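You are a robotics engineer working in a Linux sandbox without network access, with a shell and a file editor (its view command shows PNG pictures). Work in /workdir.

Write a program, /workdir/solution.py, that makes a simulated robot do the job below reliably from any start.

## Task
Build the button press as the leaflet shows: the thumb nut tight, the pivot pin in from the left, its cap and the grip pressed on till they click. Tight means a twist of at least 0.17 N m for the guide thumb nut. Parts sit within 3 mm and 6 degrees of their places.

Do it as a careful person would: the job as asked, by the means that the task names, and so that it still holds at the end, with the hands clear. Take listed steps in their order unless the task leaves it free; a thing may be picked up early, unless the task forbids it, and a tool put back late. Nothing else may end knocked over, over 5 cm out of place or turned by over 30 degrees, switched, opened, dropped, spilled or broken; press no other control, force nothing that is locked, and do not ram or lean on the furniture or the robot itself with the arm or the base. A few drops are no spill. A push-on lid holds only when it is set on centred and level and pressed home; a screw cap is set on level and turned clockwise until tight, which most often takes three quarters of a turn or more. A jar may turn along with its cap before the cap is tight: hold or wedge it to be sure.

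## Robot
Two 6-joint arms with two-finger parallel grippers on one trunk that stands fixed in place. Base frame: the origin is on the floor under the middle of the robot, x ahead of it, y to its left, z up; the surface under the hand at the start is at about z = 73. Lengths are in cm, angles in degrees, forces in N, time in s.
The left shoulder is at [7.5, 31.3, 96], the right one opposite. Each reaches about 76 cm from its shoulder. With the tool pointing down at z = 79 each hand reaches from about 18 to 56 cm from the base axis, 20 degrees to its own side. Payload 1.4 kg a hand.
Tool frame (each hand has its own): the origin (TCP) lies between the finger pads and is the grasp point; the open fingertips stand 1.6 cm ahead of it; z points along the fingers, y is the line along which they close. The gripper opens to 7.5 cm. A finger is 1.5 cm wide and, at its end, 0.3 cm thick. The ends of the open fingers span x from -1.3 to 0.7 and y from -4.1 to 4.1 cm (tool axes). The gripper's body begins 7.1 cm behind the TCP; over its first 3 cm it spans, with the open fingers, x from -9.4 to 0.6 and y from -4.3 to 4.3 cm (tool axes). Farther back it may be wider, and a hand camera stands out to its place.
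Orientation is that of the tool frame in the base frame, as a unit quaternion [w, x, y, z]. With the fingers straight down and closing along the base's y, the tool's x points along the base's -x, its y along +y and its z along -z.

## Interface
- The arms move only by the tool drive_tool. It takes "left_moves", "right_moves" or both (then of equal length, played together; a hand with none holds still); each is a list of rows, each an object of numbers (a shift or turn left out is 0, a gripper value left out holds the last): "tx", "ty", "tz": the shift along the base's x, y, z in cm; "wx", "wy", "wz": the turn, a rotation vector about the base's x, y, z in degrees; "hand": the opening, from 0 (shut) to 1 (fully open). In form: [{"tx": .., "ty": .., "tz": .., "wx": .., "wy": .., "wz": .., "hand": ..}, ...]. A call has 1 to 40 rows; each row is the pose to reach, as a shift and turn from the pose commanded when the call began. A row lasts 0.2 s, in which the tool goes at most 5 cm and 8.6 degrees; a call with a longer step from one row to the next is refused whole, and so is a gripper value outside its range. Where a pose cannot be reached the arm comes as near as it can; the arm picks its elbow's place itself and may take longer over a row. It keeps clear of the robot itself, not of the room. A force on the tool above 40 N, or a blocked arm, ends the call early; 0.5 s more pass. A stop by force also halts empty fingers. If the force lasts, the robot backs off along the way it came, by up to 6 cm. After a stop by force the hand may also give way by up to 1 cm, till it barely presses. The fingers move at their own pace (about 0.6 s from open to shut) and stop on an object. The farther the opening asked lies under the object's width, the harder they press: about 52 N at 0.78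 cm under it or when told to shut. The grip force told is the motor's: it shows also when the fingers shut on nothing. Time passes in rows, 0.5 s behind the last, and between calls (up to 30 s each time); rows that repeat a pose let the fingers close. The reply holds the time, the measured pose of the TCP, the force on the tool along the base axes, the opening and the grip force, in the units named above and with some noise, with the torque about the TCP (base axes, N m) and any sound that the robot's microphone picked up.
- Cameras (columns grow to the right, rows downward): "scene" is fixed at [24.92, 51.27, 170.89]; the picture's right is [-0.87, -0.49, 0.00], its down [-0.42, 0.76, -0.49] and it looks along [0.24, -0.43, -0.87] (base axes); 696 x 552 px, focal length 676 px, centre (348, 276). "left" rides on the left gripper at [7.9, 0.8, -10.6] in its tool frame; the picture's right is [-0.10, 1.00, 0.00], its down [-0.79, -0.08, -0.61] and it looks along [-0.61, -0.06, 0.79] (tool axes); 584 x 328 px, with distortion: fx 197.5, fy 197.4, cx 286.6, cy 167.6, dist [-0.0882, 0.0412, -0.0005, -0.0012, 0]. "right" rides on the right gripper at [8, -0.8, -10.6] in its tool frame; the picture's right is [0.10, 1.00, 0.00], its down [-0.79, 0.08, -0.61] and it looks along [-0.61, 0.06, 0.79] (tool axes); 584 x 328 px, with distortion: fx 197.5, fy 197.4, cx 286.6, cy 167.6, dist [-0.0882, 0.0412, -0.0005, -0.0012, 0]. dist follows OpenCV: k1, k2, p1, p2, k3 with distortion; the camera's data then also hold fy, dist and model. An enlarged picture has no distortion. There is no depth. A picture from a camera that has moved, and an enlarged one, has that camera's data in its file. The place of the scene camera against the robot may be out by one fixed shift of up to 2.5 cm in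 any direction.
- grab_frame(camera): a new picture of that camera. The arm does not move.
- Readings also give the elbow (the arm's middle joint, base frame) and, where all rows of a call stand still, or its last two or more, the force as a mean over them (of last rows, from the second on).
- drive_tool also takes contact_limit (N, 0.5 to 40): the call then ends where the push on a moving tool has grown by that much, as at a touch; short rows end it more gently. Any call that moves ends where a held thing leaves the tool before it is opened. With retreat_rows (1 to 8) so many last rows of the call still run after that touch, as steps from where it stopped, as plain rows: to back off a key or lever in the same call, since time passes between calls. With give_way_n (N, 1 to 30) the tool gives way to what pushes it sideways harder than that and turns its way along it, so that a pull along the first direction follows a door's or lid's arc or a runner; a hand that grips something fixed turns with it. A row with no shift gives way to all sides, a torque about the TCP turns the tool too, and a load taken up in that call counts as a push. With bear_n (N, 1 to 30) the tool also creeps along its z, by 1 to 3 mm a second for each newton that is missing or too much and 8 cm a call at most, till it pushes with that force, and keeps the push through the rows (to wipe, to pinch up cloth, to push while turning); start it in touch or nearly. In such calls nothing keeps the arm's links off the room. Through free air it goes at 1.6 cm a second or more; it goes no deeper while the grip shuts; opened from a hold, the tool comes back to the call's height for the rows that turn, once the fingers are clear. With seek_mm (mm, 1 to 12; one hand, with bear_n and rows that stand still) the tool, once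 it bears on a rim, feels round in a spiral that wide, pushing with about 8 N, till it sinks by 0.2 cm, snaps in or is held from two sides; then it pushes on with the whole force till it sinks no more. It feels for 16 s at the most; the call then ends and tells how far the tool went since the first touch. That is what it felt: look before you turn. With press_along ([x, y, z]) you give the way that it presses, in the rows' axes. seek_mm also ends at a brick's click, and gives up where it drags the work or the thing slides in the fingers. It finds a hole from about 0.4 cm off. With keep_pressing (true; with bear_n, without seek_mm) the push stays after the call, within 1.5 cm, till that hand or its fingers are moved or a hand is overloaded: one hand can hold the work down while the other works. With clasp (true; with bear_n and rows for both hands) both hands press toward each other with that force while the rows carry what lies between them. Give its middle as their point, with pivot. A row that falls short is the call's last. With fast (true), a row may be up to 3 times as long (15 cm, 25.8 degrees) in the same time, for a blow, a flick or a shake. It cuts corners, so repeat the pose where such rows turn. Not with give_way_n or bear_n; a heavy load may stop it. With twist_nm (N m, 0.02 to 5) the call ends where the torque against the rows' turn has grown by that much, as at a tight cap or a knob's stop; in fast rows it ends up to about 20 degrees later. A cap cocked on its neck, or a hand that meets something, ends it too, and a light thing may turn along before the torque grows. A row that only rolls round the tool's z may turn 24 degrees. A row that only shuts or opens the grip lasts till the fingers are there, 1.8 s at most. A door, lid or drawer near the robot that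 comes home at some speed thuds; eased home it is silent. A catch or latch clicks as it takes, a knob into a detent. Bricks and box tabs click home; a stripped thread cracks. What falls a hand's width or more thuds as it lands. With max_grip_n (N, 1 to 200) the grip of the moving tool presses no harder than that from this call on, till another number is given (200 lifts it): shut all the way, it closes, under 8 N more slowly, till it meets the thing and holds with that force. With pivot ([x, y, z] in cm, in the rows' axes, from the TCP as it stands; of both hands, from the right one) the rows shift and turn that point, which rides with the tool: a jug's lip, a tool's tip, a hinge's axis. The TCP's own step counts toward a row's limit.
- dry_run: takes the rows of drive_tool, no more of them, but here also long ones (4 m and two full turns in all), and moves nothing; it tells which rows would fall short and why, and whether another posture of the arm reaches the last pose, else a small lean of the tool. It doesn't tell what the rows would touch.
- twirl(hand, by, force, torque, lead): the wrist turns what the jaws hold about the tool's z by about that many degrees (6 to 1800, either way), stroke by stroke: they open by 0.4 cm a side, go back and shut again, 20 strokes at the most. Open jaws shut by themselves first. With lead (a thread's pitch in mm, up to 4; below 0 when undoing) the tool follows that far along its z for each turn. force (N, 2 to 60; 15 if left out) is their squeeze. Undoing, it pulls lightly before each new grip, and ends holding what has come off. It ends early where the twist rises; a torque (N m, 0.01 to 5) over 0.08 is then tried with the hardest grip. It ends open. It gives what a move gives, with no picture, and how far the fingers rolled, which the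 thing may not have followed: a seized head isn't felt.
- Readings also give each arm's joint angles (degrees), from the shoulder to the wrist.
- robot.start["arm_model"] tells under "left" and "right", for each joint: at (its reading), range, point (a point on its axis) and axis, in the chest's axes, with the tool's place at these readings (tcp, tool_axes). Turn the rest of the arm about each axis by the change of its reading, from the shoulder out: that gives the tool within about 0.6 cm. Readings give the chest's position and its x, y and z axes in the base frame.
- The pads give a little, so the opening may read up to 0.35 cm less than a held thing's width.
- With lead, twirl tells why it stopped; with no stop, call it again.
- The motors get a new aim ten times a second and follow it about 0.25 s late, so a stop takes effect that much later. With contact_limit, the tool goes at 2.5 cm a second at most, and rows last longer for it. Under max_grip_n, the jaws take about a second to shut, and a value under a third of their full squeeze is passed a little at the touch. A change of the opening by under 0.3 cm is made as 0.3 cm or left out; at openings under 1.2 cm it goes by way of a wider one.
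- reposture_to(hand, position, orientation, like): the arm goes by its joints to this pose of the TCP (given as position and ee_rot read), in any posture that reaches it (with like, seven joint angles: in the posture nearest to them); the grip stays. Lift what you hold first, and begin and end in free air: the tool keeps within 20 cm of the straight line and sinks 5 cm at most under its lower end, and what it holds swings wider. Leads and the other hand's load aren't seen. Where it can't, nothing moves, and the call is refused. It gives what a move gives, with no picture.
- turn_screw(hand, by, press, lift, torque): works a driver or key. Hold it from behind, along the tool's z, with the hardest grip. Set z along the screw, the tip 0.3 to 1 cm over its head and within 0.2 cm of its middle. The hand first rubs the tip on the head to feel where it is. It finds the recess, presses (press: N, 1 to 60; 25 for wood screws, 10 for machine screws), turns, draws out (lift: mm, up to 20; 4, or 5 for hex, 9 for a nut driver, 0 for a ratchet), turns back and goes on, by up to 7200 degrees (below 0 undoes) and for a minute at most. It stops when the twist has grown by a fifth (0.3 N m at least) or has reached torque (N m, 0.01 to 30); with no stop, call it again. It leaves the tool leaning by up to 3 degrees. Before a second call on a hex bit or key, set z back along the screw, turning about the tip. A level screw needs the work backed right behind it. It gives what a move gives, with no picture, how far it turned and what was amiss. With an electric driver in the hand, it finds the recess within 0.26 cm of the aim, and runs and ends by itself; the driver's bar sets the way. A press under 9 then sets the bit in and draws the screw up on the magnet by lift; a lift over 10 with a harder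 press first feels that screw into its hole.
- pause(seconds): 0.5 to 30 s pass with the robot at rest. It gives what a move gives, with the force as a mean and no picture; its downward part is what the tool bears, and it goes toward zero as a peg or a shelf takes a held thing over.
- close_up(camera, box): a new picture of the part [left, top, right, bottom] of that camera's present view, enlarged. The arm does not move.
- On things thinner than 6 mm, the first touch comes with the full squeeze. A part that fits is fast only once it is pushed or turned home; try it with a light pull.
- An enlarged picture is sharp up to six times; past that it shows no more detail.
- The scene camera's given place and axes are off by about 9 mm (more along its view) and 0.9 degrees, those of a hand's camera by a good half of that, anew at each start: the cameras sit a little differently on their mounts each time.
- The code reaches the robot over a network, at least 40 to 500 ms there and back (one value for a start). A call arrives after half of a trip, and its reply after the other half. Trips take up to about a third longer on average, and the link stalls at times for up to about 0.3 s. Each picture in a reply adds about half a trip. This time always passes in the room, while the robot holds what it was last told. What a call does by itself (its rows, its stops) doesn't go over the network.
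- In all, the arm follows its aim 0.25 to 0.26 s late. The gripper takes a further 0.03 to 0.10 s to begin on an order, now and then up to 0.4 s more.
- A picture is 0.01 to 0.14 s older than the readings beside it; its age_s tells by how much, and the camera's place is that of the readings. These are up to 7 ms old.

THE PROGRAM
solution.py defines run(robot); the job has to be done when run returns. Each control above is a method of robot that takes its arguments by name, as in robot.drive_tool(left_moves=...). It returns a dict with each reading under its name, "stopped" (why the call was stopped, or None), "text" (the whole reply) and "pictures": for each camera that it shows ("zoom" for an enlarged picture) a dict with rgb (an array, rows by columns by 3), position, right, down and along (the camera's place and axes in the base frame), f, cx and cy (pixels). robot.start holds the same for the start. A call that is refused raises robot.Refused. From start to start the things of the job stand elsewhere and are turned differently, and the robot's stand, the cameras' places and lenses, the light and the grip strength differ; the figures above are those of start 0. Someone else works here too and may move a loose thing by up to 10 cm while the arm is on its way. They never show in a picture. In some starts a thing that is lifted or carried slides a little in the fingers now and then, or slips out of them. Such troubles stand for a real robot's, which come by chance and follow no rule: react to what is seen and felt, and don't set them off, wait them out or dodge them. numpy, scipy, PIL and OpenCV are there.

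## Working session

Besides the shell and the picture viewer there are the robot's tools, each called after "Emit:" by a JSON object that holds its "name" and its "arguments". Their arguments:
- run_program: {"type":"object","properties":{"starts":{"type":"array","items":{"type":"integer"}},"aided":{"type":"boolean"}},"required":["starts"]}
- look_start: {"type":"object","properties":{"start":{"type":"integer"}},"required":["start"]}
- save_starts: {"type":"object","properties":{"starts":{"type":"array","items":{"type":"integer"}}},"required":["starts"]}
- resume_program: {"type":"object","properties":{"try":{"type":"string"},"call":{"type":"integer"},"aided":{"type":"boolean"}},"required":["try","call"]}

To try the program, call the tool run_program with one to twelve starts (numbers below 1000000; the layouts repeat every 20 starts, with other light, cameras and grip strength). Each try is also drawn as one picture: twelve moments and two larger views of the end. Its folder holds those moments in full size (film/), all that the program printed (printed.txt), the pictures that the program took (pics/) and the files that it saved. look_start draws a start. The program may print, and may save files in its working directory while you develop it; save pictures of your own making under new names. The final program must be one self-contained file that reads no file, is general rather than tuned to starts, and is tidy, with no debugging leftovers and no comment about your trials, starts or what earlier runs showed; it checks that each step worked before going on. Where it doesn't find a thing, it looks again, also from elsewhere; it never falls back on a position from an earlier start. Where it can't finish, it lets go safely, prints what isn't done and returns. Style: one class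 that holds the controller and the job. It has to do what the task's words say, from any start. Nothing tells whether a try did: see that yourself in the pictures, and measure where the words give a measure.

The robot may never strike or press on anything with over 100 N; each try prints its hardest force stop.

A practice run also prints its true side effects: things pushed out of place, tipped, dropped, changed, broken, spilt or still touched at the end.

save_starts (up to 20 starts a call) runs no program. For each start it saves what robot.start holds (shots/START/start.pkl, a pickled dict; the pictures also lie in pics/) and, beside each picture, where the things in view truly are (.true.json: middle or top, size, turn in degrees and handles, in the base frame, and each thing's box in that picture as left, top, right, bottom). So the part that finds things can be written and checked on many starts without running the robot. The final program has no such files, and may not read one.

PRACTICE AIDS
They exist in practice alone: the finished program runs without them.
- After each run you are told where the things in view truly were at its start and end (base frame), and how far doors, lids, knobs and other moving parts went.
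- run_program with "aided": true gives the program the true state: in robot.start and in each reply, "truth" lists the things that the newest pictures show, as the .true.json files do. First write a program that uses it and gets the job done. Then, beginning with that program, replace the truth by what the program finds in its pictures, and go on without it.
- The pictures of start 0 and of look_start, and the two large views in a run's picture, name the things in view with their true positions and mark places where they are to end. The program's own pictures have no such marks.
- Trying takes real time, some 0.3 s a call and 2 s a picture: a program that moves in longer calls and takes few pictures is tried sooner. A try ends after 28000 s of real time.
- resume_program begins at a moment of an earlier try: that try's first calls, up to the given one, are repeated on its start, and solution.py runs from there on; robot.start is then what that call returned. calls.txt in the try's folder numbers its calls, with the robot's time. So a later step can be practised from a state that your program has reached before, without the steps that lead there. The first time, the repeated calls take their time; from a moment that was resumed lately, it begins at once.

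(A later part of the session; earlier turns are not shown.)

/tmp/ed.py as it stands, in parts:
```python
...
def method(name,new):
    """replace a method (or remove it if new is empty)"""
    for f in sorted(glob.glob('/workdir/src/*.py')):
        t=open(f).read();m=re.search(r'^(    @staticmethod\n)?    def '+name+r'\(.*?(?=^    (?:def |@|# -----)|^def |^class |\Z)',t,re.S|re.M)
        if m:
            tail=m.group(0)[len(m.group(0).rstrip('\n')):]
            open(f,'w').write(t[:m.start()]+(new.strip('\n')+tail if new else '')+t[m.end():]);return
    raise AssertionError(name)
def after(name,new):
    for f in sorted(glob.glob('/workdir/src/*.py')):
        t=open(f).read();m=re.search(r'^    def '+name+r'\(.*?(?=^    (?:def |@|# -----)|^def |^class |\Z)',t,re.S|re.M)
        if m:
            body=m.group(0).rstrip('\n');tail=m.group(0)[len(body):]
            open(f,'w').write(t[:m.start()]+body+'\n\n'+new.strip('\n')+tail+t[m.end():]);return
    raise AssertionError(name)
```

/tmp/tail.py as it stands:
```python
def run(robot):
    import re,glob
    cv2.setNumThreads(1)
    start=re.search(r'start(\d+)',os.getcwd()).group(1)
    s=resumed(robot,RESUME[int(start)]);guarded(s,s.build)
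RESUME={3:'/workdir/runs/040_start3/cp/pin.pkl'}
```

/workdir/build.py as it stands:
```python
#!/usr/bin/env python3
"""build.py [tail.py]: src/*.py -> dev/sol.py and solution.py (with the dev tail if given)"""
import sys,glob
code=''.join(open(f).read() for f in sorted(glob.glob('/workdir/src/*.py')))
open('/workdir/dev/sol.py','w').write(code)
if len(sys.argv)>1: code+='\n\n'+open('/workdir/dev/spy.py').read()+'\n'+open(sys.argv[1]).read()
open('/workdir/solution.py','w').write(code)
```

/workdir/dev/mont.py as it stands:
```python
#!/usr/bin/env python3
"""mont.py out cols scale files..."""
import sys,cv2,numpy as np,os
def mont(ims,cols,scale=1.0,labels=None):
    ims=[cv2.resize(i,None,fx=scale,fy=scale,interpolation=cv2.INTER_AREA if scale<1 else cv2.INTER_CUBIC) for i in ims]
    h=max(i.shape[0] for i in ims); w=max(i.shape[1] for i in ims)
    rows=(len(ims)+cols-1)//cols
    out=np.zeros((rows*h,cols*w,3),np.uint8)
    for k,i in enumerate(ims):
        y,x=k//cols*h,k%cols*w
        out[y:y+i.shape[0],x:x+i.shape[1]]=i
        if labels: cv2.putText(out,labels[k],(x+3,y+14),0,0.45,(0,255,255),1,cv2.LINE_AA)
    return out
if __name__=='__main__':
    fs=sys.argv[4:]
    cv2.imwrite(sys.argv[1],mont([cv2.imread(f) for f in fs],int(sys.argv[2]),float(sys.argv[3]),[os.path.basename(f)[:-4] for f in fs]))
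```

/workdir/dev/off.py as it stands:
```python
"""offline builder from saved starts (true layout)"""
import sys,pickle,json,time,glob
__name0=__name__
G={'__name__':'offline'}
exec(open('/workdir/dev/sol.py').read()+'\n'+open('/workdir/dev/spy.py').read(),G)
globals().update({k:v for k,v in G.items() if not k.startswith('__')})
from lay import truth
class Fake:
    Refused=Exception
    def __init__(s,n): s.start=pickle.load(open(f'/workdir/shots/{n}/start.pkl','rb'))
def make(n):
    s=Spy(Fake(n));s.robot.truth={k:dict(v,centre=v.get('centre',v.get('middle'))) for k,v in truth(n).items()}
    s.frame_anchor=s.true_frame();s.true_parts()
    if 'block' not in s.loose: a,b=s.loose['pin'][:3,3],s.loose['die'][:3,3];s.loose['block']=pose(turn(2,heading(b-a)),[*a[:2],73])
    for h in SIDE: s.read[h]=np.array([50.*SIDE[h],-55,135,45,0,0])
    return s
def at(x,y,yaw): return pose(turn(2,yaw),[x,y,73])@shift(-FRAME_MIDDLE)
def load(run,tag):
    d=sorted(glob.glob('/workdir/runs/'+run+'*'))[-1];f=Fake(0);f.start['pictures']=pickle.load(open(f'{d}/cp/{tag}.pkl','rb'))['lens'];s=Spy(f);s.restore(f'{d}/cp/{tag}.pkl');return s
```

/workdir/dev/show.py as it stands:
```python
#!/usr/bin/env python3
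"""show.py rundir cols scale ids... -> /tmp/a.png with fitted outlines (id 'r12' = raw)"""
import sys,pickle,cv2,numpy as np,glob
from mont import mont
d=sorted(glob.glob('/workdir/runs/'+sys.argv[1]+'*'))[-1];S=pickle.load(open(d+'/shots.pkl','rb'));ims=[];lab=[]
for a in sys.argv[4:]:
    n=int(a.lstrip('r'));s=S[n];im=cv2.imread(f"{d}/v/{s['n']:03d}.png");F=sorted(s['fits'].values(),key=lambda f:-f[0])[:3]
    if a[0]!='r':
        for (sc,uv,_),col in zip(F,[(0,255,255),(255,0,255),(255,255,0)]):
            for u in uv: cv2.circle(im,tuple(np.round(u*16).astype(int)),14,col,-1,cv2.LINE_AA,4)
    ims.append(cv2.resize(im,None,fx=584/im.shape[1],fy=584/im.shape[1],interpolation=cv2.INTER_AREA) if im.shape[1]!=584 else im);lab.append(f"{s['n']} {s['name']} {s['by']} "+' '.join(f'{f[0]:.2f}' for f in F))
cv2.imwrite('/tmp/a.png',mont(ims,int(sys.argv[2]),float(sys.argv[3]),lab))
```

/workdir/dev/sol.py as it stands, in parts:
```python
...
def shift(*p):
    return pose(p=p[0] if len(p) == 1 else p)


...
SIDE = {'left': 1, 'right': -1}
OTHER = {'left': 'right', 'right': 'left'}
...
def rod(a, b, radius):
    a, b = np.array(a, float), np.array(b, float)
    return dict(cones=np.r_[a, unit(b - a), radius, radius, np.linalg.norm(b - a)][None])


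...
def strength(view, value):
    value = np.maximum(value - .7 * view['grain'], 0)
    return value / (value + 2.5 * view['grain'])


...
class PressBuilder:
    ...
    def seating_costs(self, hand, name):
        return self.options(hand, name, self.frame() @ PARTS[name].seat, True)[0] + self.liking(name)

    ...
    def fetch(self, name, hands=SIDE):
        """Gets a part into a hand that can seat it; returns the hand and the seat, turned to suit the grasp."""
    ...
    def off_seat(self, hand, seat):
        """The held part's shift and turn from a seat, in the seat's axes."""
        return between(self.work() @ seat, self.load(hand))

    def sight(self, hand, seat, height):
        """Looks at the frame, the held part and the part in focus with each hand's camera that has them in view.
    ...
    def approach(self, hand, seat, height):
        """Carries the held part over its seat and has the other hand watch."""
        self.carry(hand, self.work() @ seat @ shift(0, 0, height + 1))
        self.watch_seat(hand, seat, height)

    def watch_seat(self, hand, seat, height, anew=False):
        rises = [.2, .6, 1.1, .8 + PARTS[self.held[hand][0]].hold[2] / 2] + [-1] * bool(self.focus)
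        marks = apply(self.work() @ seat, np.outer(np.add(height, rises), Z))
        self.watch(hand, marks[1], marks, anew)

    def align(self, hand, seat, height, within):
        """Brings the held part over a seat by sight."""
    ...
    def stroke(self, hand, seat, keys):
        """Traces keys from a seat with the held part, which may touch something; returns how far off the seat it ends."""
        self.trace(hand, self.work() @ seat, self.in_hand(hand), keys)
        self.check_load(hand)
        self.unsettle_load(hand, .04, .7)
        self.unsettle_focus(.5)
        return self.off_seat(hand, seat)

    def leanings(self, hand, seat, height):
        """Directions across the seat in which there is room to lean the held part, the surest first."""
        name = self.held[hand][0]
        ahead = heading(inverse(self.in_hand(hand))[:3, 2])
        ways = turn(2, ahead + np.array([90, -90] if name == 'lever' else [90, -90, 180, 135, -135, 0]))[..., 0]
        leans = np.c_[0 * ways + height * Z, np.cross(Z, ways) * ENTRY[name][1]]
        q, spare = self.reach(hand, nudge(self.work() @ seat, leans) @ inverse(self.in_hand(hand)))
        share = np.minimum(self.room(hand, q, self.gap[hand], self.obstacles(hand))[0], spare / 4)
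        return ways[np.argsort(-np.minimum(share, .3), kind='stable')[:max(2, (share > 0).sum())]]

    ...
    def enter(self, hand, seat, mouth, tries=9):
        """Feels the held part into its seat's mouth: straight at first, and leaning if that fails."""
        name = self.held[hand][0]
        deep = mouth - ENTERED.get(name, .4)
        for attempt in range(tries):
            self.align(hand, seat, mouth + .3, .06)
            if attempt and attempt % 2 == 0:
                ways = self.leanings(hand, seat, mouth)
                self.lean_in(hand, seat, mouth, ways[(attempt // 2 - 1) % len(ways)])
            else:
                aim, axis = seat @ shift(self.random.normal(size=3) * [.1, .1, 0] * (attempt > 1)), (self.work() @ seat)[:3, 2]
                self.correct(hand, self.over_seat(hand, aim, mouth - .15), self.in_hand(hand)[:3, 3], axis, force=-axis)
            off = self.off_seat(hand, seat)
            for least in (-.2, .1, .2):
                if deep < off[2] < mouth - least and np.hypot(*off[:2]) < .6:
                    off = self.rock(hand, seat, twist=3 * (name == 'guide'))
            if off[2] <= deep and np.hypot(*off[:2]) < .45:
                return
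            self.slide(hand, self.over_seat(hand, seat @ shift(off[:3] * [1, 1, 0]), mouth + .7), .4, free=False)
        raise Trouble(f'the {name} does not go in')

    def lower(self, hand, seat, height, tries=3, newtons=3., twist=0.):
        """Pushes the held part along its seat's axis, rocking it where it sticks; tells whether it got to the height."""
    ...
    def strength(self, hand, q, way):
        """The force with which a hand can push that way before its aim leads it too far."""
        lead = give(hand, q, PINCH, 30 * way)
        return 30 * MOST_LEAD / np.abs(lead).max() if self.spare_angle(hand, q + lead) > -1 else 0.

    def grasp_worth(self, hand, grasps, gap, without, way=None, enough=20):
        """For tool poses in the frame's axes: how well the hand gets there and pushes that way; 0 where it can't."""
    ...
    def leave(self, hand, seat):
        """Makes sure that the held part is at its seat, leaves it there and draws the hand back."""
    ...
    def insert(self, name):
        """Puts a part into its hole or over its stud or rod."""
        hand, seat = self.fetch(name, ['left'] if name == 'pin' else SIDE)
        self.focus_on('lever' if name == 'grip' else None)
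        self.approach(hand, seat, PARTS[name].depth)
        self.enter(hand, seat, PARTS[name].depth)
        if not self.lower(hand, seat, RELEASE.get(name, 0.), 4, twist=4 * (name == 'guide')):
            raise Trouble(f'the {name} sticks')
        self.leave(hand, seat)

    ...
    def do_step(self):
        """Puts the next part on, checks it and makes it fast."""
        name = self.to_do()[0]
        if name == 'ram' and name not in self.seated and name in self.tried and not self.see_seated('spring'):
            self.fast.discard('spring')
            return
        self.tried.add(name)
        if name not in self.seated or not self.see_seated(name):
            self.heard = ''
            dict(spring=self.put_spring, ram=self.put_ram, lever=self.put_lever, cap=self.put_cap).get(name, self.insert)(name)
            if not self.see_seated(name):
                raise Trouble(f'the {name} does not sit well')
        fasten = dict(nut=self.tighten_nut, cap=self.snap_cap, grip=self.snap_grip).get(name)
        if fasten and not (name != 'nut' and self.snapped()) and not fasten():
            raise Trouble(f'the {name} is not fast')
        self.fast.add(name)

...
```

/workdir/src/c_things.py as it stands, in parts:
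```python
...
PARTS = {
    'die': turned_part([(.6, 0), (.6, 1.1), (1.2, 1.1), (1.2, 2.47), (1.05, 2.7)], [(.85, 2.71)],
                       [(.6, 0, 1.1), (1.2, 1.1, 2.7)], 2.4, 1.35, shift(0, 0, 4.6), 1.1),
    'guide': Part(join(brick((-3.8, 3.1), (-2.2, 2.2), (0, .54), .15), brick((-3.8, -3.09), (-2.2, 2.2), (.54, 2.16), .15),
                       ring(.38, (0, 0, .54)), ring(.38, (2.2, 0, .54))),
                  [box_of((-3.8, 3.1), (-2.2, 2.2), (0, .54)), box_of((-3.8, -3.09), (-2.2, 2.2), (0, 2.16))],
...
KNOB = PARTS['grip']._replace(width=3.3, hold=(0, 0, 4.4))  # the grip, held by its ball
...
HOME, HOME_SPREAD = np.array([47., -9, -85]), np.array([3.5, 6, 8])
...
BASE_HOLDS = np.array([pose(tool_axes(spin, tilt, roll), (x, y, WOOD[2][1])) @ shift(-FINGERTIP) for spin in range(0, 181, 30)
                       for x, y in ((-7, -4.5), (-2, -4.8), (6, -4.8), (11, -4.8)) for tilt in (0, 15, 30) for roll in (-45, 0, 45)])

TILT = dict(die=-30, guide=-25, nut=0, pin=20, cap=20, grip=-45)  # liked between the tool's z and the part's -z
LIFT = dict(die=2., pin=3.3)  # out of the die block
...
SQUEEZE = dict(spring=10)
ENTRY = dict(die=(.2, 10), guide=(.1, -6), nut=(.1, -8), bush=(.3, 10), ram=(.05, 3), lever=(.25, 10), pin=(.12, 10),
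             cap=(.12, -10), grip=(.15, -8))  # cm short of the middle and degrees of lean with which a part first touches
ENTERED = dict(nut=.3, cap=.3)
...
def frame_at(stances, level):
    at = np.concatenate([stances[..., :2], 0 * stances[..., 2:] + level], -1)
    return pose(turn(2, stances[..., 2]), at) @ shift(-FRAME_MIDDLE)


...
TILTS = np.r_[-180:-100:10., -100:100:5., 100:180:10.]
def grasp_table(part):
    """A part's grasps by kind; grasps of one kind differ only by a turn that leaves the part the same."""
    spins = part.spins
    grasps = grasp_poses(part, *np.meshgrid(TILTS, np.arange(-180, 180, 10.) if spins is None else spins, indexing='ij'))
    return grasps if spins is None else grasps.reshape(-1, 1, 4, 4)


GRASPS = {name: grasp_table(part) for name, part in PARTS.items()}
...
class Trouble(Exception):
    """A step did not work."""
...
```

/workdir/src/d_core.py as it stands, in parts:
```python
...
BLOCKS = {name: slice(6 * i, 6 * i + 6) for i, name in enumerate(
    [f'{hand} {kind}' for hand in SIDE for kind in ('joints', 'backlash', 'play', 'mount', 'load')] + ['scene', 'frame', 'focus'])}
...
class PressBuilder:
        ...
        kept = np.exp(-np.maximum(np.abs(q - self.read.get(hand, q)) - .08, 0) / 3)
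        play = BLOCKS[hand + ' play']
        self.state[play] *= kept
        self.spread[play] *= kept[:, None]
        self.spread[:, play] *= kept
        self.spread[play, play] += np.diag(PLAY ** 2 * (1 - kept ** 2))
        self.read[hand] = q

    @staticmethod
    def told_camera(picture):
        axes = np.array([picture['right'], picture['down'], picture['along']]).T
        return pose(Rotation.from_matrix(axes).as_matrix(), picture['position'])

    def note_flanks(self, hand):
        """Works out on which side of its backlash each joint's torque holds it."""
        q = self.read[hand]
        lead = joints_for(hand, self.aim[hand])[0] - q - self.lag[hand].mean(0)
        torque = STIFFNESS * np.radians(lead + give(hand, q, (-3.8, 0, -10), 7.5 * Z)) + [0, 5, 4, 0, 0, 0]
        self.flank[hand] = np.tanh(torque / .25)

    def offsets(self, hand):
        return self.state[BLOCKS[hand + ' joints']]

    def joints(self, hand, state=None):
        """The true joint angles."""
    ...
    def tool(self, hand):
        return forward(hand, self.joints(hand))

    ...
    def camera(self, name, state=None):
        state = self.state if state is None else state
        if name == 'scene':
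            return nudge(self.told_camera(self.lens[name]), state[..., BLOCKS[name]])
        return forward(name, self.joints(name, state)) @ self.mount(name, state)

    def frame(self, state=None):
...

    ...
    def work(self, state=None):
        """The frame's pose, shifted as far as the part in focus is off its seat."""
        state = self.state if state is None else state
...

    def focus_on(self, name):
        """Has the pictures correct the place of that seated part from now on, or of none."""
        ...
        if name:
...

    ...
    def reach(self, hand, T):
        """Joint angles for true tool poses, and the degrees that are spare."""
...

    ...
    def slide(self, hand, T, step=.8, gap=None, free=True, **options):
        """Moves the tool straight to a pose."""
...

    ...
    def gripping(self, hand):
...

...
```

```bash
cd /workdir; grep -v "drag\|survey\|frame ok\|loose" runs/041_start3/log.txt | cut -c1-165 | head -150
```

```text
[#617 t=1002 real=17 cpu=4] STEP cap
[#617 t=1002 real=17 cpu=4] plan cap right 20 None
   settle in 3
   v7 right held True 0.56 [-0.1  -0.14  0.02] [-0.78  0.15  0.05]
[#631 t=1019 real=31 cpu=4] take right cap True gap 1.85 [ -1.  40. 102.  19.   0.   0.]
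   v9 right held True 0.48 [ 0.02 -0.    0.03] [-0.    0.21  0.09]
   v11 left held True 0.49 [ 0.27 -0.04  0.36] [ 0.02  0.05 -0.05]
   settle in 4
   v13 right held True 0.45 [-0.   -0.01 -0.01] [ 0.   -0.09 -0.01]
   v15 left held True 0.48 [0.01 0.01 0.03] [ 0.   -0.18 -0.04]
   settle in 4
   settle in 4
   v18 right held True 0.48 [-0.   -0.   -0.01] [0.   0.   0.03]
   v20 left held None 0.00 [0. 0. 0.] [0. 0. 0.]
   settle in 4
   #669 rock [-0.02  0.07  1.08] -> [ 0.16 -0.05  0.5  -0.6  -0.01 -0.08] lag [-1.  -0.9 -0.3 -0.7] [0.7 0.6 1.6 0. ]
[#669 t=1058 real=99 cpu=6] enter ['right'] None
   #670 lower [ 0.16 -0.05  0.5 ] -> [ 0.17 -0.07  0.08  0.22  0.78 -0.77] lag [-1.  -0.9 -0.3 -0.7] [0.7 0.6 1.6 0. ]
[#670 t=1059 real=103 cpu=6] lower ['right'] True
   press True l at [-4.15  5.64 23.13] q [-26.  37.  93. -20. -59. -16.] maxlead [2.9 0.1 0.9 3.2 1.  0.3] r at [ 4.09  5.4  22.54] q [ -3.  49.  76.  66.  70. -74.]
   press True l at [-3.88  5.39 23.11] q [-27.  37.  94. -21. -59. -16.] maxlead [5.9 0.7 1.5 4.6 1.6 0.1] r at [ 3.88  5.29 22.49] q [ -2.  49.  76.  66.  70. -75.]
   press True l at [-4.23  5.62 23.11] q [-26.  37.  94. -20. -59. -17.] maxlead [7.4 0.  3.  6.5 2.1 0. ] r at [ 3.8   5.39 22.48] q [ -2.  48.  77.  64.  71. -76.]
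[#673 t=1068 real=123 cpu=7] press ['right', 'left'] None
   v22 right held True 0.46 [-0.01 -0.01 -0.03] [-0.01 -0.08  0.01]
   v24 left held None 0.00 [0. 0. 0.] [0. 0. 0.]
[#680 t=1072 real=132 cpu=7] leave ['right'] None
   v26 right focus cap True 0.74 [ 0.1  -0.07  0.08  0.99  0.63  0.  ]
[#687 t=1081 real=139 cpu=8] see_seated ['cap'] True
   ! #697 drive_tool None ['heard: snap']
[#700 t=1109 real=166 cpu=9] snap_cap [] True
[#700 t=1109 real=166 cpu=9] DONE cap (array([ 2.82,  5.5 , 22.7 ]), 90, 2.0)
[#700 t=1109 real=166 cpu=9] CHECKPOINT cap call 700
[#705 t=1117 real=175 cpu=12] STEP grip
[#705 t=1117 real=175 cpu=12] plan grip right 45 None
   settle in 3
   v35 right held True 0.83 [ 0.04 -0.03  0.06] [-0.12  0.05 -0.13]
[#717 t=1133 real=184 cpu=13] take right grip True gap 2.05 [ -5.  47.  94.   7. -24. -33.]
   v37 right held True 0.77 [-0.01 -0.02 -0.  ] [-0.11 -0.    0.1 ]
   v38 right focus lever None 0.00 [0. 0. 0. 0. 0. 0.]
   v40 left held True 0.77 [ 0.04 -0.1   0.06] [ 0.61  0.   -0.36]
   v41 left focus lever True 0.63 [ 0.   -0.03  0.04  0.23  0.   -0.66]
   settle in 4
   v43 right held True 0.76 [-0.07 -0.06 -0.  ] [-0.06  0.04  0.17]
   v44 right focus lever None 0.00 [ 0.   -0.03  0.04  0.23  0.   -0.66]
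   v46 left held True 0.70 [ 0.01 -0.01  0.02] [ 0.12  0.01 -0.08]
   v47 left focus lever True 0.79 [ 0.01 -0.   -0.    0.42  0.03  0.2 ]
   settle in 3
   v49 right held True 0.77 [-0.  0. -0.] [-0.02 -0.    0.04]
   v50 right focus lever None 0.00 [ 0.01 -0.   -0.    0.42  0.03  0.2 ]
   v52 left held True 0.67 [-0.   -0.   -0.01] [ 0.04 -0.01 -0.01]
   v53 left focus lever True 0.78 [ 0.01  0.02 -0.03  0.52  0.05  0.85]
   v55 right held True 0.78 [ 0.    0.   -0.01] [-0.02  0.    0.01]
   v56 right focus lever None 0.00 [ 0.01  0.02 -0.03  0.52  0.05  0.85]
   v58 left held True 0.72 [0.   0.01 0.01] [ 0.03  0.02 -0.05]
   v59 left focus lever True 0.79 [ 0.02  0.04 -0.05  0.63  0.06  1.39]
   settle in 4
   #760 rock [-0.04 -0.25  3.95] -> [-0.05 -0.17  3.93 -0.18 -0.06 -0.17] lag [ 0.  -0.7 -0.3 -1.3] [ 0.6  0.5  0.7 -0.1]
   v61 right held True 0.79 [-0.02 -0.01 -0.01] [-0.18 -0.03  0.12]
   v62 right focus lever None 0.00 [ 0.02  0.04 -0.05  0.63  0.06  1.39]
   v64 left held True 0.75 [-0.    0.01 -0.01] [ 0.08 -0.   -0.05]
   v65 left focus lever True 0.73 [ 0.02  0.05 -0.07  0.77  0.07  2.15]
   settle in 4
   v67 right held True 0.78 [-0.01  0.   -0.01] [-0.07 -0.01  0.03]
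   v68 right focus lever None 0.00 [ 0.02  0.05 -0.07  0.77  0.07  2.14]
   v70 left held True 0.72 [ 0.01 -0.02  0.03] [ 0.15  0.03 -0.1 ]
   v71 left focus lever True 0.75 [ 0.03  0.06 -0.08  0.9   0.08  2.7 ]
   settle in 4
   v73 right held True 0.79 [0.   0.01 0.  ] [-0.02  0.    0.01]
   v74 right focus lever None 0.00 [ 0.03  0.06 -0.08  0.9   0.08  2.7 ]
   v76 left held True 0.70 [0.01 0.   0.02] [ 0.04  0.02 -0.05]
   v77 left focus lever True 0.84 [ 0.03  0.06 -0.08  0.97  0.09  2.93]
   settle in 3
   #793 rock [ 0.03 -0.04  3.94] -> [-0.06 -0.23  4.01 -0.81  0.19 -0.01] lag [-0.3 -0.6 -0.5 -1.3] [ 0.4  0.2  0.7 -0.1]
   v79 right held True 0.77 [-0.01  0.   -0.01] [-0.14 -0.    0.09]
   v80 right focus lever None 0.00 [ 0.03  0.06 -0.08  0.97  0.09  2.93]
   v82 left held True 0.81 [0.   0.01 0.  ] [ 0.11  0.01 -0.08]
   v83 left focus lever True 0.67 [0.03 0.1  0.05 0.8  0.1  0.74]
   settle in 3
   v85 right held True 0.78 [0.   0.01 0.  ] [-0.03 -0.04  0.03]
   v86 right focus lever None 0.00 [0.03 0.1  0.05 0.8  0.1  0.74]
   v88 left held True 0.71 [ 0.01 -0.03  0.01] [ 0.1  -0.01 -0.05]
   v89 left focus lever True 0.79 [ 0.04  0.12 -0.01  0.83  0.12  1.17]
   settle in 4
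   #815 lean_in [0.1  0.02 4.32] -> [ 0.14 -0.18  4.08 -0.46  0.18 -0.35] lag [-0.2 -0.7 -0.3 -1.2] [ 0.5 -0.   0.8 -0.1]
   #816 rock [ 0.14 -0.18  4.08] -> [-0.26  0.02  4.04  0.14  0.25 -0.85] lag [-0.2 -0.7 -0.3 -1.2] [ 0.5 -0.   0.8 -0.1]
   v91 right held True 0.77 [-0.01 -0.   -0.02] [-0.15 -0.01  0.13]
   v92 right focus lever None 0.00 [ 0.04  0.12 -0.01  0.83  0.12  1.17]
   v94 left held True 0.74 [0.01 0.01 0.01] [ 0.2   0.01 -0.13]
   v95 left focus lever True 0.73 [ 0.04  0.06 -0.13  1.05  0.13  2.52]
   settle in 4
   v97 right held True 0.77 [ 0.  0. -0.] [-0.05 -0.    0.02]
   v98 right focus lever None 0.00 [ 0.04  0.06 -0.13  1.05  0.13  2.52]
   v100 left held True 0.76 [-0.    0.01 -0.  ] [ 0.05  0.   -0.04]
   v101 left focus lever True 0.72 [ 0.04  0.07 -0.13  1.08  0.13  2.71]
   #838 rock [-0.1  -0.26  4.06] -> [ 0.25 -0.2   4.05 -0.18 -0.52  0.33] lag [-0.  -0.7 -0.4 -1. ] [ 0.6  0.1  0.7 -0. ]
   v103 right held True 0.75 [-0.  0. -0.] [-0.11 -0.01  0.07]
   v104 right focus lever None 0.00 [ 0.04  0.07 -0.14  1.08  0.13  2.71]
   v106 left held True 0.77 [ 0. -0.  0.] [ 0.09  0.   -0.06]
   v107 left focus lever True 0.69 [ 0.05  0.08 -0.1   1.2   0.14  3.13]
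   settle in 4
   v109 right held True 0.79 [-0.  0. -0.] [-0.05 -0.01  0.03]
   v110 right focus lever None 0.00 [ 0.05  0.08 -0.1   1.21  0.14  3.13]
   v112 left held True 0.74 [-0.   -0.02 -0.01] [ 0.04 -0.01 -0.  ]
   v113 left focus lever True 0.75 [ 0.05 -0.02 -0.11  1.37  0.15  3.84]
   v115 right held True 0.78 [0.01 0.01 0.  ] [-0.03  0.    0.02]
   v116 right focus lever None 0.00 [ 0.05 -0.02 -0.11  1.37  0.15  3.84]
   v118 left held True 0.75 [0.   0.01 0.01] [ 0.04  0.01 -0.04]
   v119 left focus lever True 0.76 [ 0.05 -0.02 -0.1   1.41  0.15  3.85]
   settle in 4
   #869 lean_in [-0.04  0.02  4.36] -> [-0.74  1.91  2.05  5.11  0.62 -0.99] lag [ 0.  -0.7 -0.5 -1.1] [ 0.6  0.1  0.7 -0. ]
   v121 right held True 0.79 [-0.02  0.    0.  ] [-0.12  0.03  0.11]
   v122 right focus lever None 0.00 [ 0.05 -0.02 -0.1   1.4   0.15  3.85]
   v124 left held True 0.64 [ 0.01 -0.    0.03] [-0.1   0.    0.01]
   v125 left focus lever True 0.63 [0.06 0.04 0.06 1.17 0.17 1.19]
   v127 right held True 0.78 [-0.01 -0.01 -0.01] [-0.04  0.01  0.06]
   v128 right focus lever None 0.00 [0.06 0.04 0.06 1.17 0.17 1.19]
   v130 left held True 0.75 [-0.    0.01 -0.  ] [ 0.1  -0.   -0.07]
   v131 left focus lever True 0.77 [0.06 0.06 0.01 1.21 0.2  1.56]
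   settle in 4
   #889 rock [ 0.16 -0.09  3.95] -> [-0.07 -0.2   3.96 -0.14  0.13  0.05] lag [ 0.1 -0.7 -0.5 -1. ] [ 0.8  0.1  0.6 -0.1]
   v133 right held True 0.79 [-0.01  0.   -0.02] [-0.16 -0.01  0.11]
   v134 right focus lever None 0.00 [0.06 0.06 0.01 1.21 0.2  1.56]
   v136 left held True 0.74 [ 0.   -0.02 -0.01] [ 0.21 -0.   -0.12]
   v137 left focus lever True 0.70 [ 0.06  0.07 -0.08  1.29  0.21  2.04]
   settle in 4
   v139 right held True 0.78 [ 0.  0. -0.] [-0.05 -0.    0.02]
   v140 right focus lever None 0.00 [ 0.06  0.07 -0.08  1.29  0.21  2.04]
   v142 left held True 0.73 [ 0.   -0.01  0.01] [ 0.11  0.01 -0.07]
   v143 left focus lever True 0.76 [ 0.07 -0.03 -0.1   1.46  0.21  2.84]
   v145 right held True 0.77 [-0.  0. -0.] [-0.03  0.    0.03]
   v146 right focus lever None 0.00 [ 0.07 -0.03 -0.1   1.46  0.21  2.84]
   v148 left held True 0.76 [ 0.   -0.01  0.  ] [ 0.06  0.   -0.04]
   v149 left focus lever True 0.74 [ 0.07 -0.07 -0.11  1.56  0.22  3.25]
   settle in 4
   #920 lean_in [0.01 0.04 4.24] -> [-0.72  1.69  2.09  4.74  0.5  -0.81] lag [ 0.1 -0.6 -0.4 -1.1] [ 0.8  0.4  0.7 -0.2]
   v151 right held True 0.78 [-0.01  0.    0.  ] [-0.09  0.03  0.09]
   v152 right focus lever None 0.00 [ 0.07 -0.07 -0.11  1.55  0.22  3.25]
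   v154 left held True 0.64 [ 0.01 -0.02  0.02] [-0.23 -0.    0.09]
   v155 left focus lever True 0.62 [ 0.08 -0.01  0.05  1.29  0.24  0.13]
   v157 right held True 0.77 [-0.  0. -0.] [-0.02 -0.    0.02]
   v158 right focus lever None 0.00 [ 0.08 -0.01  0.05  1.29  0.24  0.13]
   v160 left held True 0.76 [0.01 0.01 0.01] [ 0.16  0.01 -0.12]
   v161 left focus lever True 0.75 [ 0.08  0.   -0.03  1.24  0.26  0.42]
   #938 rock [ 0.   -0.24  4.02] -> [-0.01  0.02  3.91  0.21 -0.18  0.01] lag [ 0.1 -0.7 -0.4 -1.3] [ 0.9  0.2  0.8 -0.3]
   v163 right held True 0.76 [-0.01  0.   -0.01] [-0.08 -0.    0.07]
   v164 right focus lever None 0.00 [ 0.08  0.   -0.03  1.24  0.26  0.42]
   v166 left held True 0.77 [0. 0. 0.] [ 0.21 -0.   -0.13]
   v167 left focus lever True 0.70 [ 0.09 -0.12 -0.11  1.47  0.28  2.07]
   settle in 4
   v169 right held True 0.78 [-0.02  0.   -0.01] [-0.03 -0.01  0.05]
```

View /workdir/runs/041_start3/film.png

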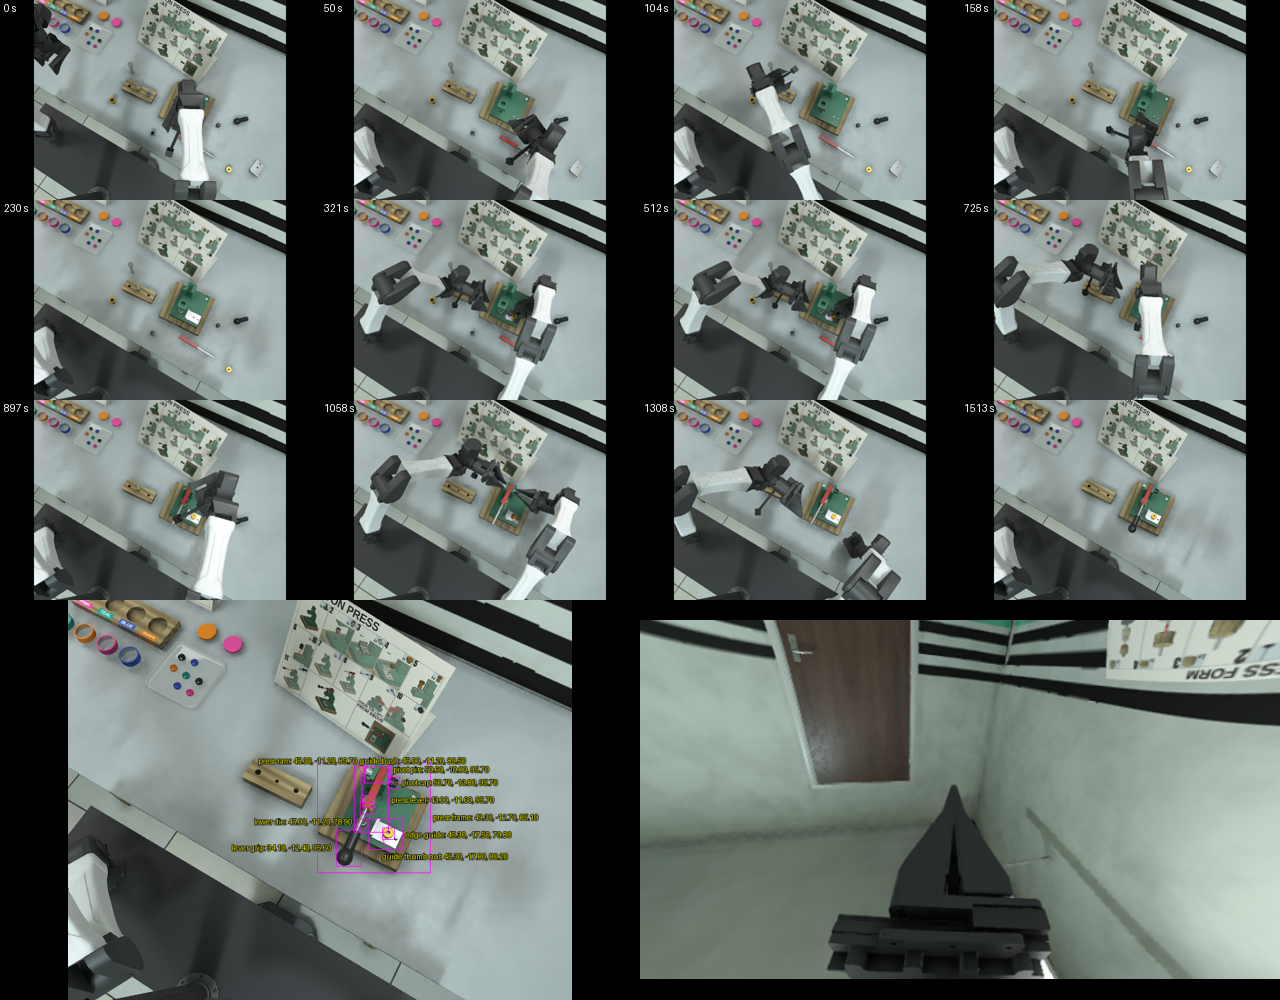

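```bash
cd /workdir; sed -n '/enter TROUBLE/,$p' runs/041_start3/log.txt | grep -v "drag\|survey\|loose" | cut -c1-250 | head -70; cd dev;  python show.py 041_start3 3 1 45 46 47 $(grep "focus lever True" ../runs/041_start3/log.txt | tail -4 | head -3| grep -o "v[0-9]\+" | tr -d v)
```

```text
[#964 t=1303 real=462 cpu=33] enter TROUBLE the grip does not go in
[#964 t=1303 real=462 cpu=33] TROUBLE grip the grip does not go in
   v174 right held True 0.77 [ 0.1   0.09 -0.07] [-0.1  -0.04  0.01]
[#970 t=1313 real=472 cpu=33] set_down ['right'] None
[#970 t=1313 real=472 cpu=33] recover [Trouble('the grip does not go in')] None
   v175 scene frame ok 0.57 [-0. -0.  0.  0. -0.  0.]
[#976 t=1328 real=483 cpu=36] STEP grip
[#976 t=1328 real=483 cpu=36] plan grip right 45 None
   settle in 3
   v181 right held True 0.76 [0.13 0.06 0.05] [-0.03  0.05  0.11]
[#989 t=1346 real=492 cpu=37] take right grip True gap 2.11 [-15.  23. 134.  13.  39.  75.]
   v182 right frame ok 0.60 [-0.    0.   -0.01 -0.01  0.    0.  ]
   v183 right held True 0.72 [-0.   -0.03 -0.04] [-0.4  -0.02  0.1 ]
   v184 right focus lever None 0.00 [ 0.09 -0.13 -0.11  1.45  0.27  1.94]
   v185 left frame ok 0.60 [-0.01 -0.    0.01  0.    0.01  0.01]
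   v186 left held True 0.61 [ 0.02 -0.14  0.06] [ 0.09  0.01 -0.01]
   v187 left focus lever True 0.58 [ 0.02  0.14 -0.02  0.56 -0.06  0.01]
   v188 right frame ok 0.69 [ 0.  0. -0.  0. -0. -0.]
   v189 right held True 0.69 [ 0.    0.   -0.01] [-0.01  0.    0.02]
   v190 right focus lever None 0.00 [ 0.02  0.14 -0.02  0.56 -0.06  0.01]
   v191 left frame ok 0.59 [-0.01 -0.    0.    0.    0.    0.01]
   v192 left held True 0.60 [-0.01  0.02 -0.04] [-0.28 -0.02  0.05]
   v193 left focus lever True 0.61 [ 0.    0.17 -0.02  0.53 -0.09 -0.  ]
   settle in 4
   #1013 rock [ 0.01 -0.11  4.1 ] -> [-0.09 -0.03  4.07 -0.08  0.21 -0.23] lag [-0.1 -0.6 -0.5 -0.9] [0.8 0.5 0.6 0.2]
   v194 right frame ok 0.70 [ 0. -0. -0. -0.  0. -0.]
   v195 right held True 0.72 [-0.    0.   -0.01] [-0.09 -0.01  0.06]
   v196 right focus lever None 0.00 [ 0.    0.17 -0.02  0.53 -0.09 -0.  ]
   v197 left frame ok 0.59 [-0. -0.  0.  0.  0.  0.]
   v198 left held True 0.62 [-0.    0.02 -0.02] [-0.11 -0.    0.01]
   v199 left focus lever True 0.57 [-0.    0.18 -0.01  0.52 -0.12 -0.61]
   settle in 4
   #1026 rock [-0.02 -0.04  4.11] -> [-0.   -0.07  4.08  0.1   0.01  0.05] lag [-0.1 -0.6 -0.5 -0.9] [0.8 0.5 0.6 0.1]
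   v200 right frame ok 0.69 [ 0. -0. -0. -0. -0. -0.]
   v201 right held True 0.74 [ 0.01 -0.04 -0.03] [-0.12 -0.01  0.09]
   v202 right focus lever None 0.00 [-0.    0.18 -0.01  0.53 -0.12 -0.61]
   v203 left frame ok 0.58 [-0. -0.  0.  0.  0.  0.]
   v204 left held True 0.68 [0.   0.01 0.04] [ 0.36  0.   -0.05]
   v205 left focus lever True 0.59 [-0.01  0.19 -0.02  0.52 -0.15 -0.78]
   settle in 4
   v206 right frame ok 0.69 [-0. -0. -0. -0.  0.  0.]
   v207 right held True 0.74 [0.02 0.01 0.02] [0.   0.02 0.02]
   v208 right focus lever None 0.00 [-0.01  0.19 -0.02  0.52 -0.15 -0.78]
   v209 left frame ok 0.58 [-0. -0.  0.  0.  0.  0.]
   v210 left held True 0.57 [ 0.   -0.04 -0.01] [-0.14 -0.01  0.02]
   v211 left focus lever True 0.59 [-0.02  0.2  -0.02  0.52 -0.18 -0.69]
   settle in 4
   #1049 lean_in [-0.02  0.01  4.29] -> [ 0.21  0.49  3.08  2.02 -1.22  0.01] lag [-0.2 -0.7 -0.8 -0.8] [0.8 0.4 0.5 0.2]
   v212 right frame ok 0.72 [-0. -0. -0. -0. -0. -0.]
   v213 right held True 0.78 [-0.01  0.    0.  ] [-0.05 -0.01  0.05]
   v214 right focus lever None 0.00 [-0.02  0.2  -0.02  0.52 -0.18 -0.69]
   v215 left frame ok 0.58 [-0. -0.  0.  0.  0.  0.]
   v216 left held True 0.57 [ 0.01 -0.01  0.04] [ 0.29  0.   -0.05]
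   v217 left focus lever True 0.60 [-0.01  0.11 -0.02  0.51 -0.27  0.42]
   v218 right frame ok 0.69 [-0. -0.  0.  0. -0. -0.]
   v219 right held True 0.72 [-0.01  0.    0.  ] [-0.01  0.    0.07]
   v220 right focus lever None 0.00 [-0.01  0.11 -0.02  0.51 -0.27  0.42]
   v221 left frame ok 0.58 [-0. -0.  0.  0.  0.  0.]
   v222 left held True 0.59 [-0.   -0.01 -0.02] [-0.22 -0.02  0.06]
   v223 left focus lever True 0.63 [-0.01  0.12 -0.01  0.52 -0.32  0.88]
   settle in 4
   #1070 rock [-0.07  0.15  3.67] -> [-0.03  0.61  2.52  2.21 -1.27 -0.37] lag [ 0.1 -0.5 -0.8 -0.8] [0.8 0.5 0.5 0.2]
   v224 right frame ok 0.70 [-0.  0. -0. -0.  0.  0.]
   v225 right held True 0.76 [-0.  0. -0.] [-0.05 -0.    0.04]
   v226 right focus lever None 0.00 [-0.01  0.12 -0.01  0.52 -0.32  0.88]
   v227 left frame ok 0.60 [-0. -0.  0.  0.  0.  0.]
   v228 left held True 0.62 [0.   0.01 0.03] [ 0.21  0.02 -0.06]
   v229 left focus lever True 0.60 [ 0.01  0.   -0.    0.   -0.33  1.8 ]
   settle in 4
   v230 right frame ok 0.71 [ 0.  0. -0. -0.  0.  0.]
```

View /tmp/a.png

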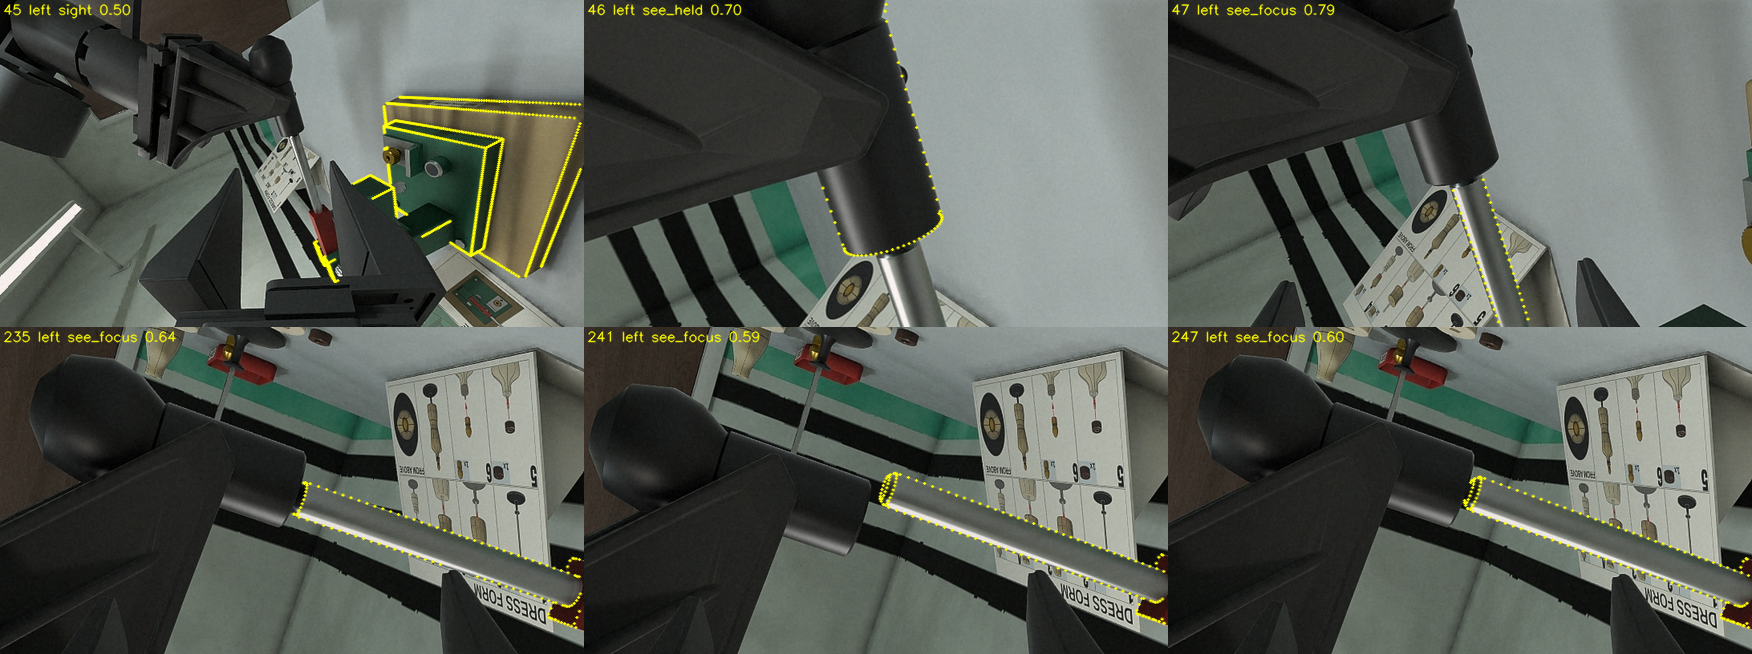

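```bash
cd /workdir; sed -n '/#1070 rock/,$p' runs/041_start3/log.txt | grep -v "drag\|survey\|loose\|frame ok\|None 0.00\|held True" | cut -c1-290 | tail -32
```

```text
   #1070 rock [-0.07  0.15  3.67] -> [-0.03  0.61  2.52  2.21 -1.27 -0.37] lag [ 0.1 -0.5 -0.8 -0.8] [0.8 0.5 0.5 0.2]
   v229 left focus lever True 0.60 [ 0.01  0.   -0.    0.   -0.33  1.8 ]
   settle in 4
   v235 left focus lever True 0.64 [ 0.01 -0.03 -0.   -0.14 -0.33  1.9 ]
   settle in 4
   #1093 lean_in [ 0.08 -0.04  4.44] -> [-0.44  0.81  2.86  2.43 -0.76 -1.38] lag [-0.  -0.5 -0.8 -0.7] [0.8 0.5 0.4 0.3]
   v241 left focus lever True 0.59 [ 0.01 -0.04 -0.02  0.23 -0.38  2.24]
   v247 left focus lever True 0.60 [ 0.01 -0.06 -0.01  0.33 -0.42  2.21]
   settle in 3
   #1114 rock [-0.08 -0.05  3.66] -> [-0.16  0.41  2.54  2.32 -1.1  -0.41] lag [ 0.  -0.4 -0.7 -0.9] [0.8 0.5 0.7 0.3]
[#1114 t=1439 real=634 cpu=47] enter ['right'] None
   #1115 lower [-0.16  0.41  2.54] -> [-0.06 -0.13  0.04 -0.17  0.02  0.06] lag [ 0.  -0.4 -0.7 -0.9] [0.8 0.5 0.7 0.3]
[#1115 t=1441 real=638 cpu=47] lower ['right'] True
   v253 left focus lever True 0.68 [-0.01 -0.    0.01  0.47 -0.56  1.54]
[#1124 t=1446 real=648 cpu=48] leave ['right'] None
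   v255 right focus grip True 0.78 [-0.39  0.14  0.15 -0.93 -1.92  0.56]
[#1128 t=1449 real=651 cpu=49] see_seated ['grip'] True
   settle in 4
   press True l at [  0.53 -13.41  22.6 ] q [ -80.   40.   83.   45.   60. -103.] maxlead [7.1 0.9 2.4 2.6 5.8 2.3] r at [11.31 -5.16  5.3 ] q [  7.  27. 119.  21.   7. -20.] maxlead [0.1 4.9 3.2 1.7 4.3 0.8]
   press True l at [  0.69 -13.72  22.59] q [ -80.   41.   83.   45.   59. -102.] maxlead [8.1 1.1 2.5 2.7 6.7 1.8] r at [11.32 -5.18  5.3 ] q [  7.  27. 119.  21.   7. -19.] maxlead [0.2 6.4 4.7 1.6 5.2 0.7]
   ! #1145 drive_tool None ['heard: snap']
   press True l at [  0.52 -13.25  22.62] q [ -79.   41.   83.   46.   59. -103.] maxlead [9.7 0.6 2.4 2.4 8.6 2.7] r at [11.27 -5.28  5.32] q [  7.  27. 120.  21.   7. -20.] maxlead [0.2 7.8 5.2 2.1 6.8 0.8]
[#1145 t=1489 real=715 cpu=52] press ['left', 'right'] None
[#1149 t=1494 real=719 cpu=52] snap_grip [] True
[#1149 t=1494 real=719 cpu=52] DONE grip (array([  0.65, -10.91,  22.6 ]), 90, -89.0)
[#1149 t=1494 real=719 cpu=52] CHECKPOINT grip call 1149
[#1152 t=1513 real=728 cpu=53] END
```

```bash
cd /workdir; cat > /tmp/e3.py <<'E'
import sys;sys.path.insert(0,'/workdir/dev');from ed import *
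sub('''        self.focus_on('lever' if name == 'grip' else None)
''','')
sub('''"""Puts a part into its hole or over its stud or rod."""''','''"""Puts a part into its hole or over its stud."""''')
after('put_cap','''
    def put_grip(self, name):
        """The rod gives way to the lightest touch, so the grip can't feel its way: it is aimed anew till it slides on."""
        hand, seat = self.fetch(name)
        mouth = PARTS[name].depth
        self.focus_on('lever')
        self.approach(hand, seat, mouth)
        for attempt in range(12):
            self.align(hand, seat, mouth + .35, .05)
            aim = self.random.normal(size=2) * .07 * (attempt > 1)
            height = self.stroke(hand, seat, [(rows, *aim, mouth - 1, 0, 0, 0, 0, 0, 0) for rows in (6, 2)])[2]
            if height < mouth - .45 and self.sight(hand, seat, height) and np.hypot(*self.off_seat(hand, seat)[:2]) < .5:
                self.lower(hand, seat, 0)
                return self.leave(hand, seat)
            self.slide(hand, shift(self.work()[:3, :3] @ seat[:3, 2] * (mouth + .6 - height)) @ self.tool(hand), .4, free=False)
            if attempt % 3 == 2:
                self.watch_seat(hand, seat, mouth, True)
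        raise Trouble('the grip does not go on the rod')
''')
sub('''            dict(spring=self.put_spring, ram=self.put_ram, lever=self.put_lever, cap=self.put_cap).get(name, self.insert)(name)''',
'''            dict(spring=self.put_spring, ram=self.put_ram, lever=self.put_lever, cap=self.put_cap,
                 grip=self.put_grip).get(name, self.insert)(name)''')
sub('''TILT = dict(die=-30, guide=-25, nut=0, pin=20, cap=20, grip=-45)''','''TILT = dict(die=-30, guide=-25, nut=0, pin=20, cap=20)''')
method('liking','''
    @staticmethod
    def liking(name):
        """What each kind of grasp costs by itself; the grip must not hide the rod from the hand's own camera."""
        tilts = np.repeat(TILTS, len(GRASPS[name]) // len(TILTS))
        if name == 'grip':
            return np.clip((48 - np.abs(tilts - 37)) / 5, 0, 6)
        return np.abs(tilts - TILT.get(name, 25)) / 60
''')
sub('''             cap=(.12, -10), grip=(.15, -8))''','''             cap=(.12, -10))''')
sub('''bush=(.3, 10), ram=(.05, 3), lever=(.25, 10), pin=(.12, 10),
             cap=(.12, -10))  # cm''','''bush=(.3, 10), pin=(.12, 10),
             cap=(.12, -10))  # cm''')
sub('''np.array([90, -90] if name == 'lever' else [90, -90, 180, 135, -135, 0])''','''np.array([90, -90, 180, 135, -135, 0])''')
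sub('''mouth + .7), .4, free=False)
        raise Trouble(f'the {name} does not go in')''','''mouth + .7), .4, free=False)
            if attempt % 3 == 2 and not self.gripping(OTHER[hand]):
                self.watch_seat(hand, seat, mouth, True)
        raise Trouble(f'the {name} does not go in')''')
E
python /tmp/e3.py && python build.py && cd dev && export OMP_NUM_THREADS=1 OPENBLAS_NUM_THREADS=1 && cat > t19.py <<'E'
from off import *
s=load('041_start3','cap')
for d in [(0,0,0),(-3,0,0),(3,0,0),(0,-5,0),(0,5,0),(0,0,-6),(0,0,6),(-3,5,6),(-3,-5,-6),(3,5,-6),(3,-5,6),(8,-8,0),(8,-8,-15),(8,-8,10)]:
    s.frame_anchor=frame_at(HOME+d,73.);s.state[BLOCKS['frame']]=0;s.loose={};s.seated.pop('grip',None)
    out=[]
    for h in SIDE:
        c=s.seating_costs(h,'grip');out.append(f"{h} {c.min():.1f}@{TILTS[c.argmin()]}")
    s.seated['grip']=PARTS['grip'].seat;back=s.frame()[:3,1]
    knob=s.seated['grip']@grasp_table(KNOB).reshape(-1,4,4)
    for h in SIDE:
        p=s.grasp_worth(h,knob,KNOB.width+1.2,['grip','arm'],back,48);k=knob[p.argmax()];q=s.reach(h,s.frame()@k)[0]
        ho=s.grasp_worth(OTHER[h],BASE_HOLDS@shift(0,0,-.5),0,['arm'],-Z,42);qh=s.reach(OTHER[h],s.frame()@BASE_HOLDS[ho.argmax()])[0]
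        out.append(f"| {h} push {s.strength(h,q,back)*(p.max()>0):.0f} hold {s.strength(OTHER[h],qh,-Z):.0f}")
    print(d,*out)
E
python t19.py
```

```text
(0, 0, 0) left 0.0@-55.0 right 0.0@-40.0 | left push 33 hold 42 | right push 27 hold 32
(-3, 0, 0) left 0.0@-65.0 right 0.0@-75.0 | left push 33 hold 45 | right push 29 hold 34
(3, 0, 0) left 0.0@-60.0 right 0.0@-45.0 | left push 33 hold 38 | right push 59 hold 30
(0, -5, 0) left 0.0@-65.0 right 0.0@-50.0 | left push 29 hold 43 | right push 36 hold 29
(0, 5, 0) left 0.0@-75.0 right 0.0@-55.0 | left push 38 hold 39 | right push 37 hold 35
(0, 0, -6) left 0.0@-50.0 right 0.0@-65.0 | left push 36 hold 42 | right push 37 hold 32
(0, 0, 6) left 0.0@-80.0 right 0.0@-50.0 | left push 30 hold 40 | right push 41 hold 32
(-3, 5, 6) left 0.0@-75.0 right 0.0@-50.0 | left push 34 hold 42 | right push 28 hold 37
(-3, -5, -6) left 0.0@-55.0 right 0.0@-75.0 | left push 32 hold 49 | right push 36 hold 31
(3, 5, -6) left 0.0@-45.0 right 0.0@-60.0 | left push 43 hold 37 | right push 47 hold 33
(3, -5, 6) left 0.0@-65.0 right 0.0@-55.0 | left push 27 hold 38 | right push 35 hold 28
(8, -8, 0) left 0.0@-55.0 right 0.0@-35.0 | left push 27 hold 35 | right push 52 hold 25
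(8, -8, -15) left 0.0@-50.0 right 0.0@-75.0 | left push 37 hold 37 | right push 55 hold 25
(8, -8, 10) left 0.0@-70.0 right 0.0@-80.0 | left push 24 hold 33 | right push 26 hold 25
```

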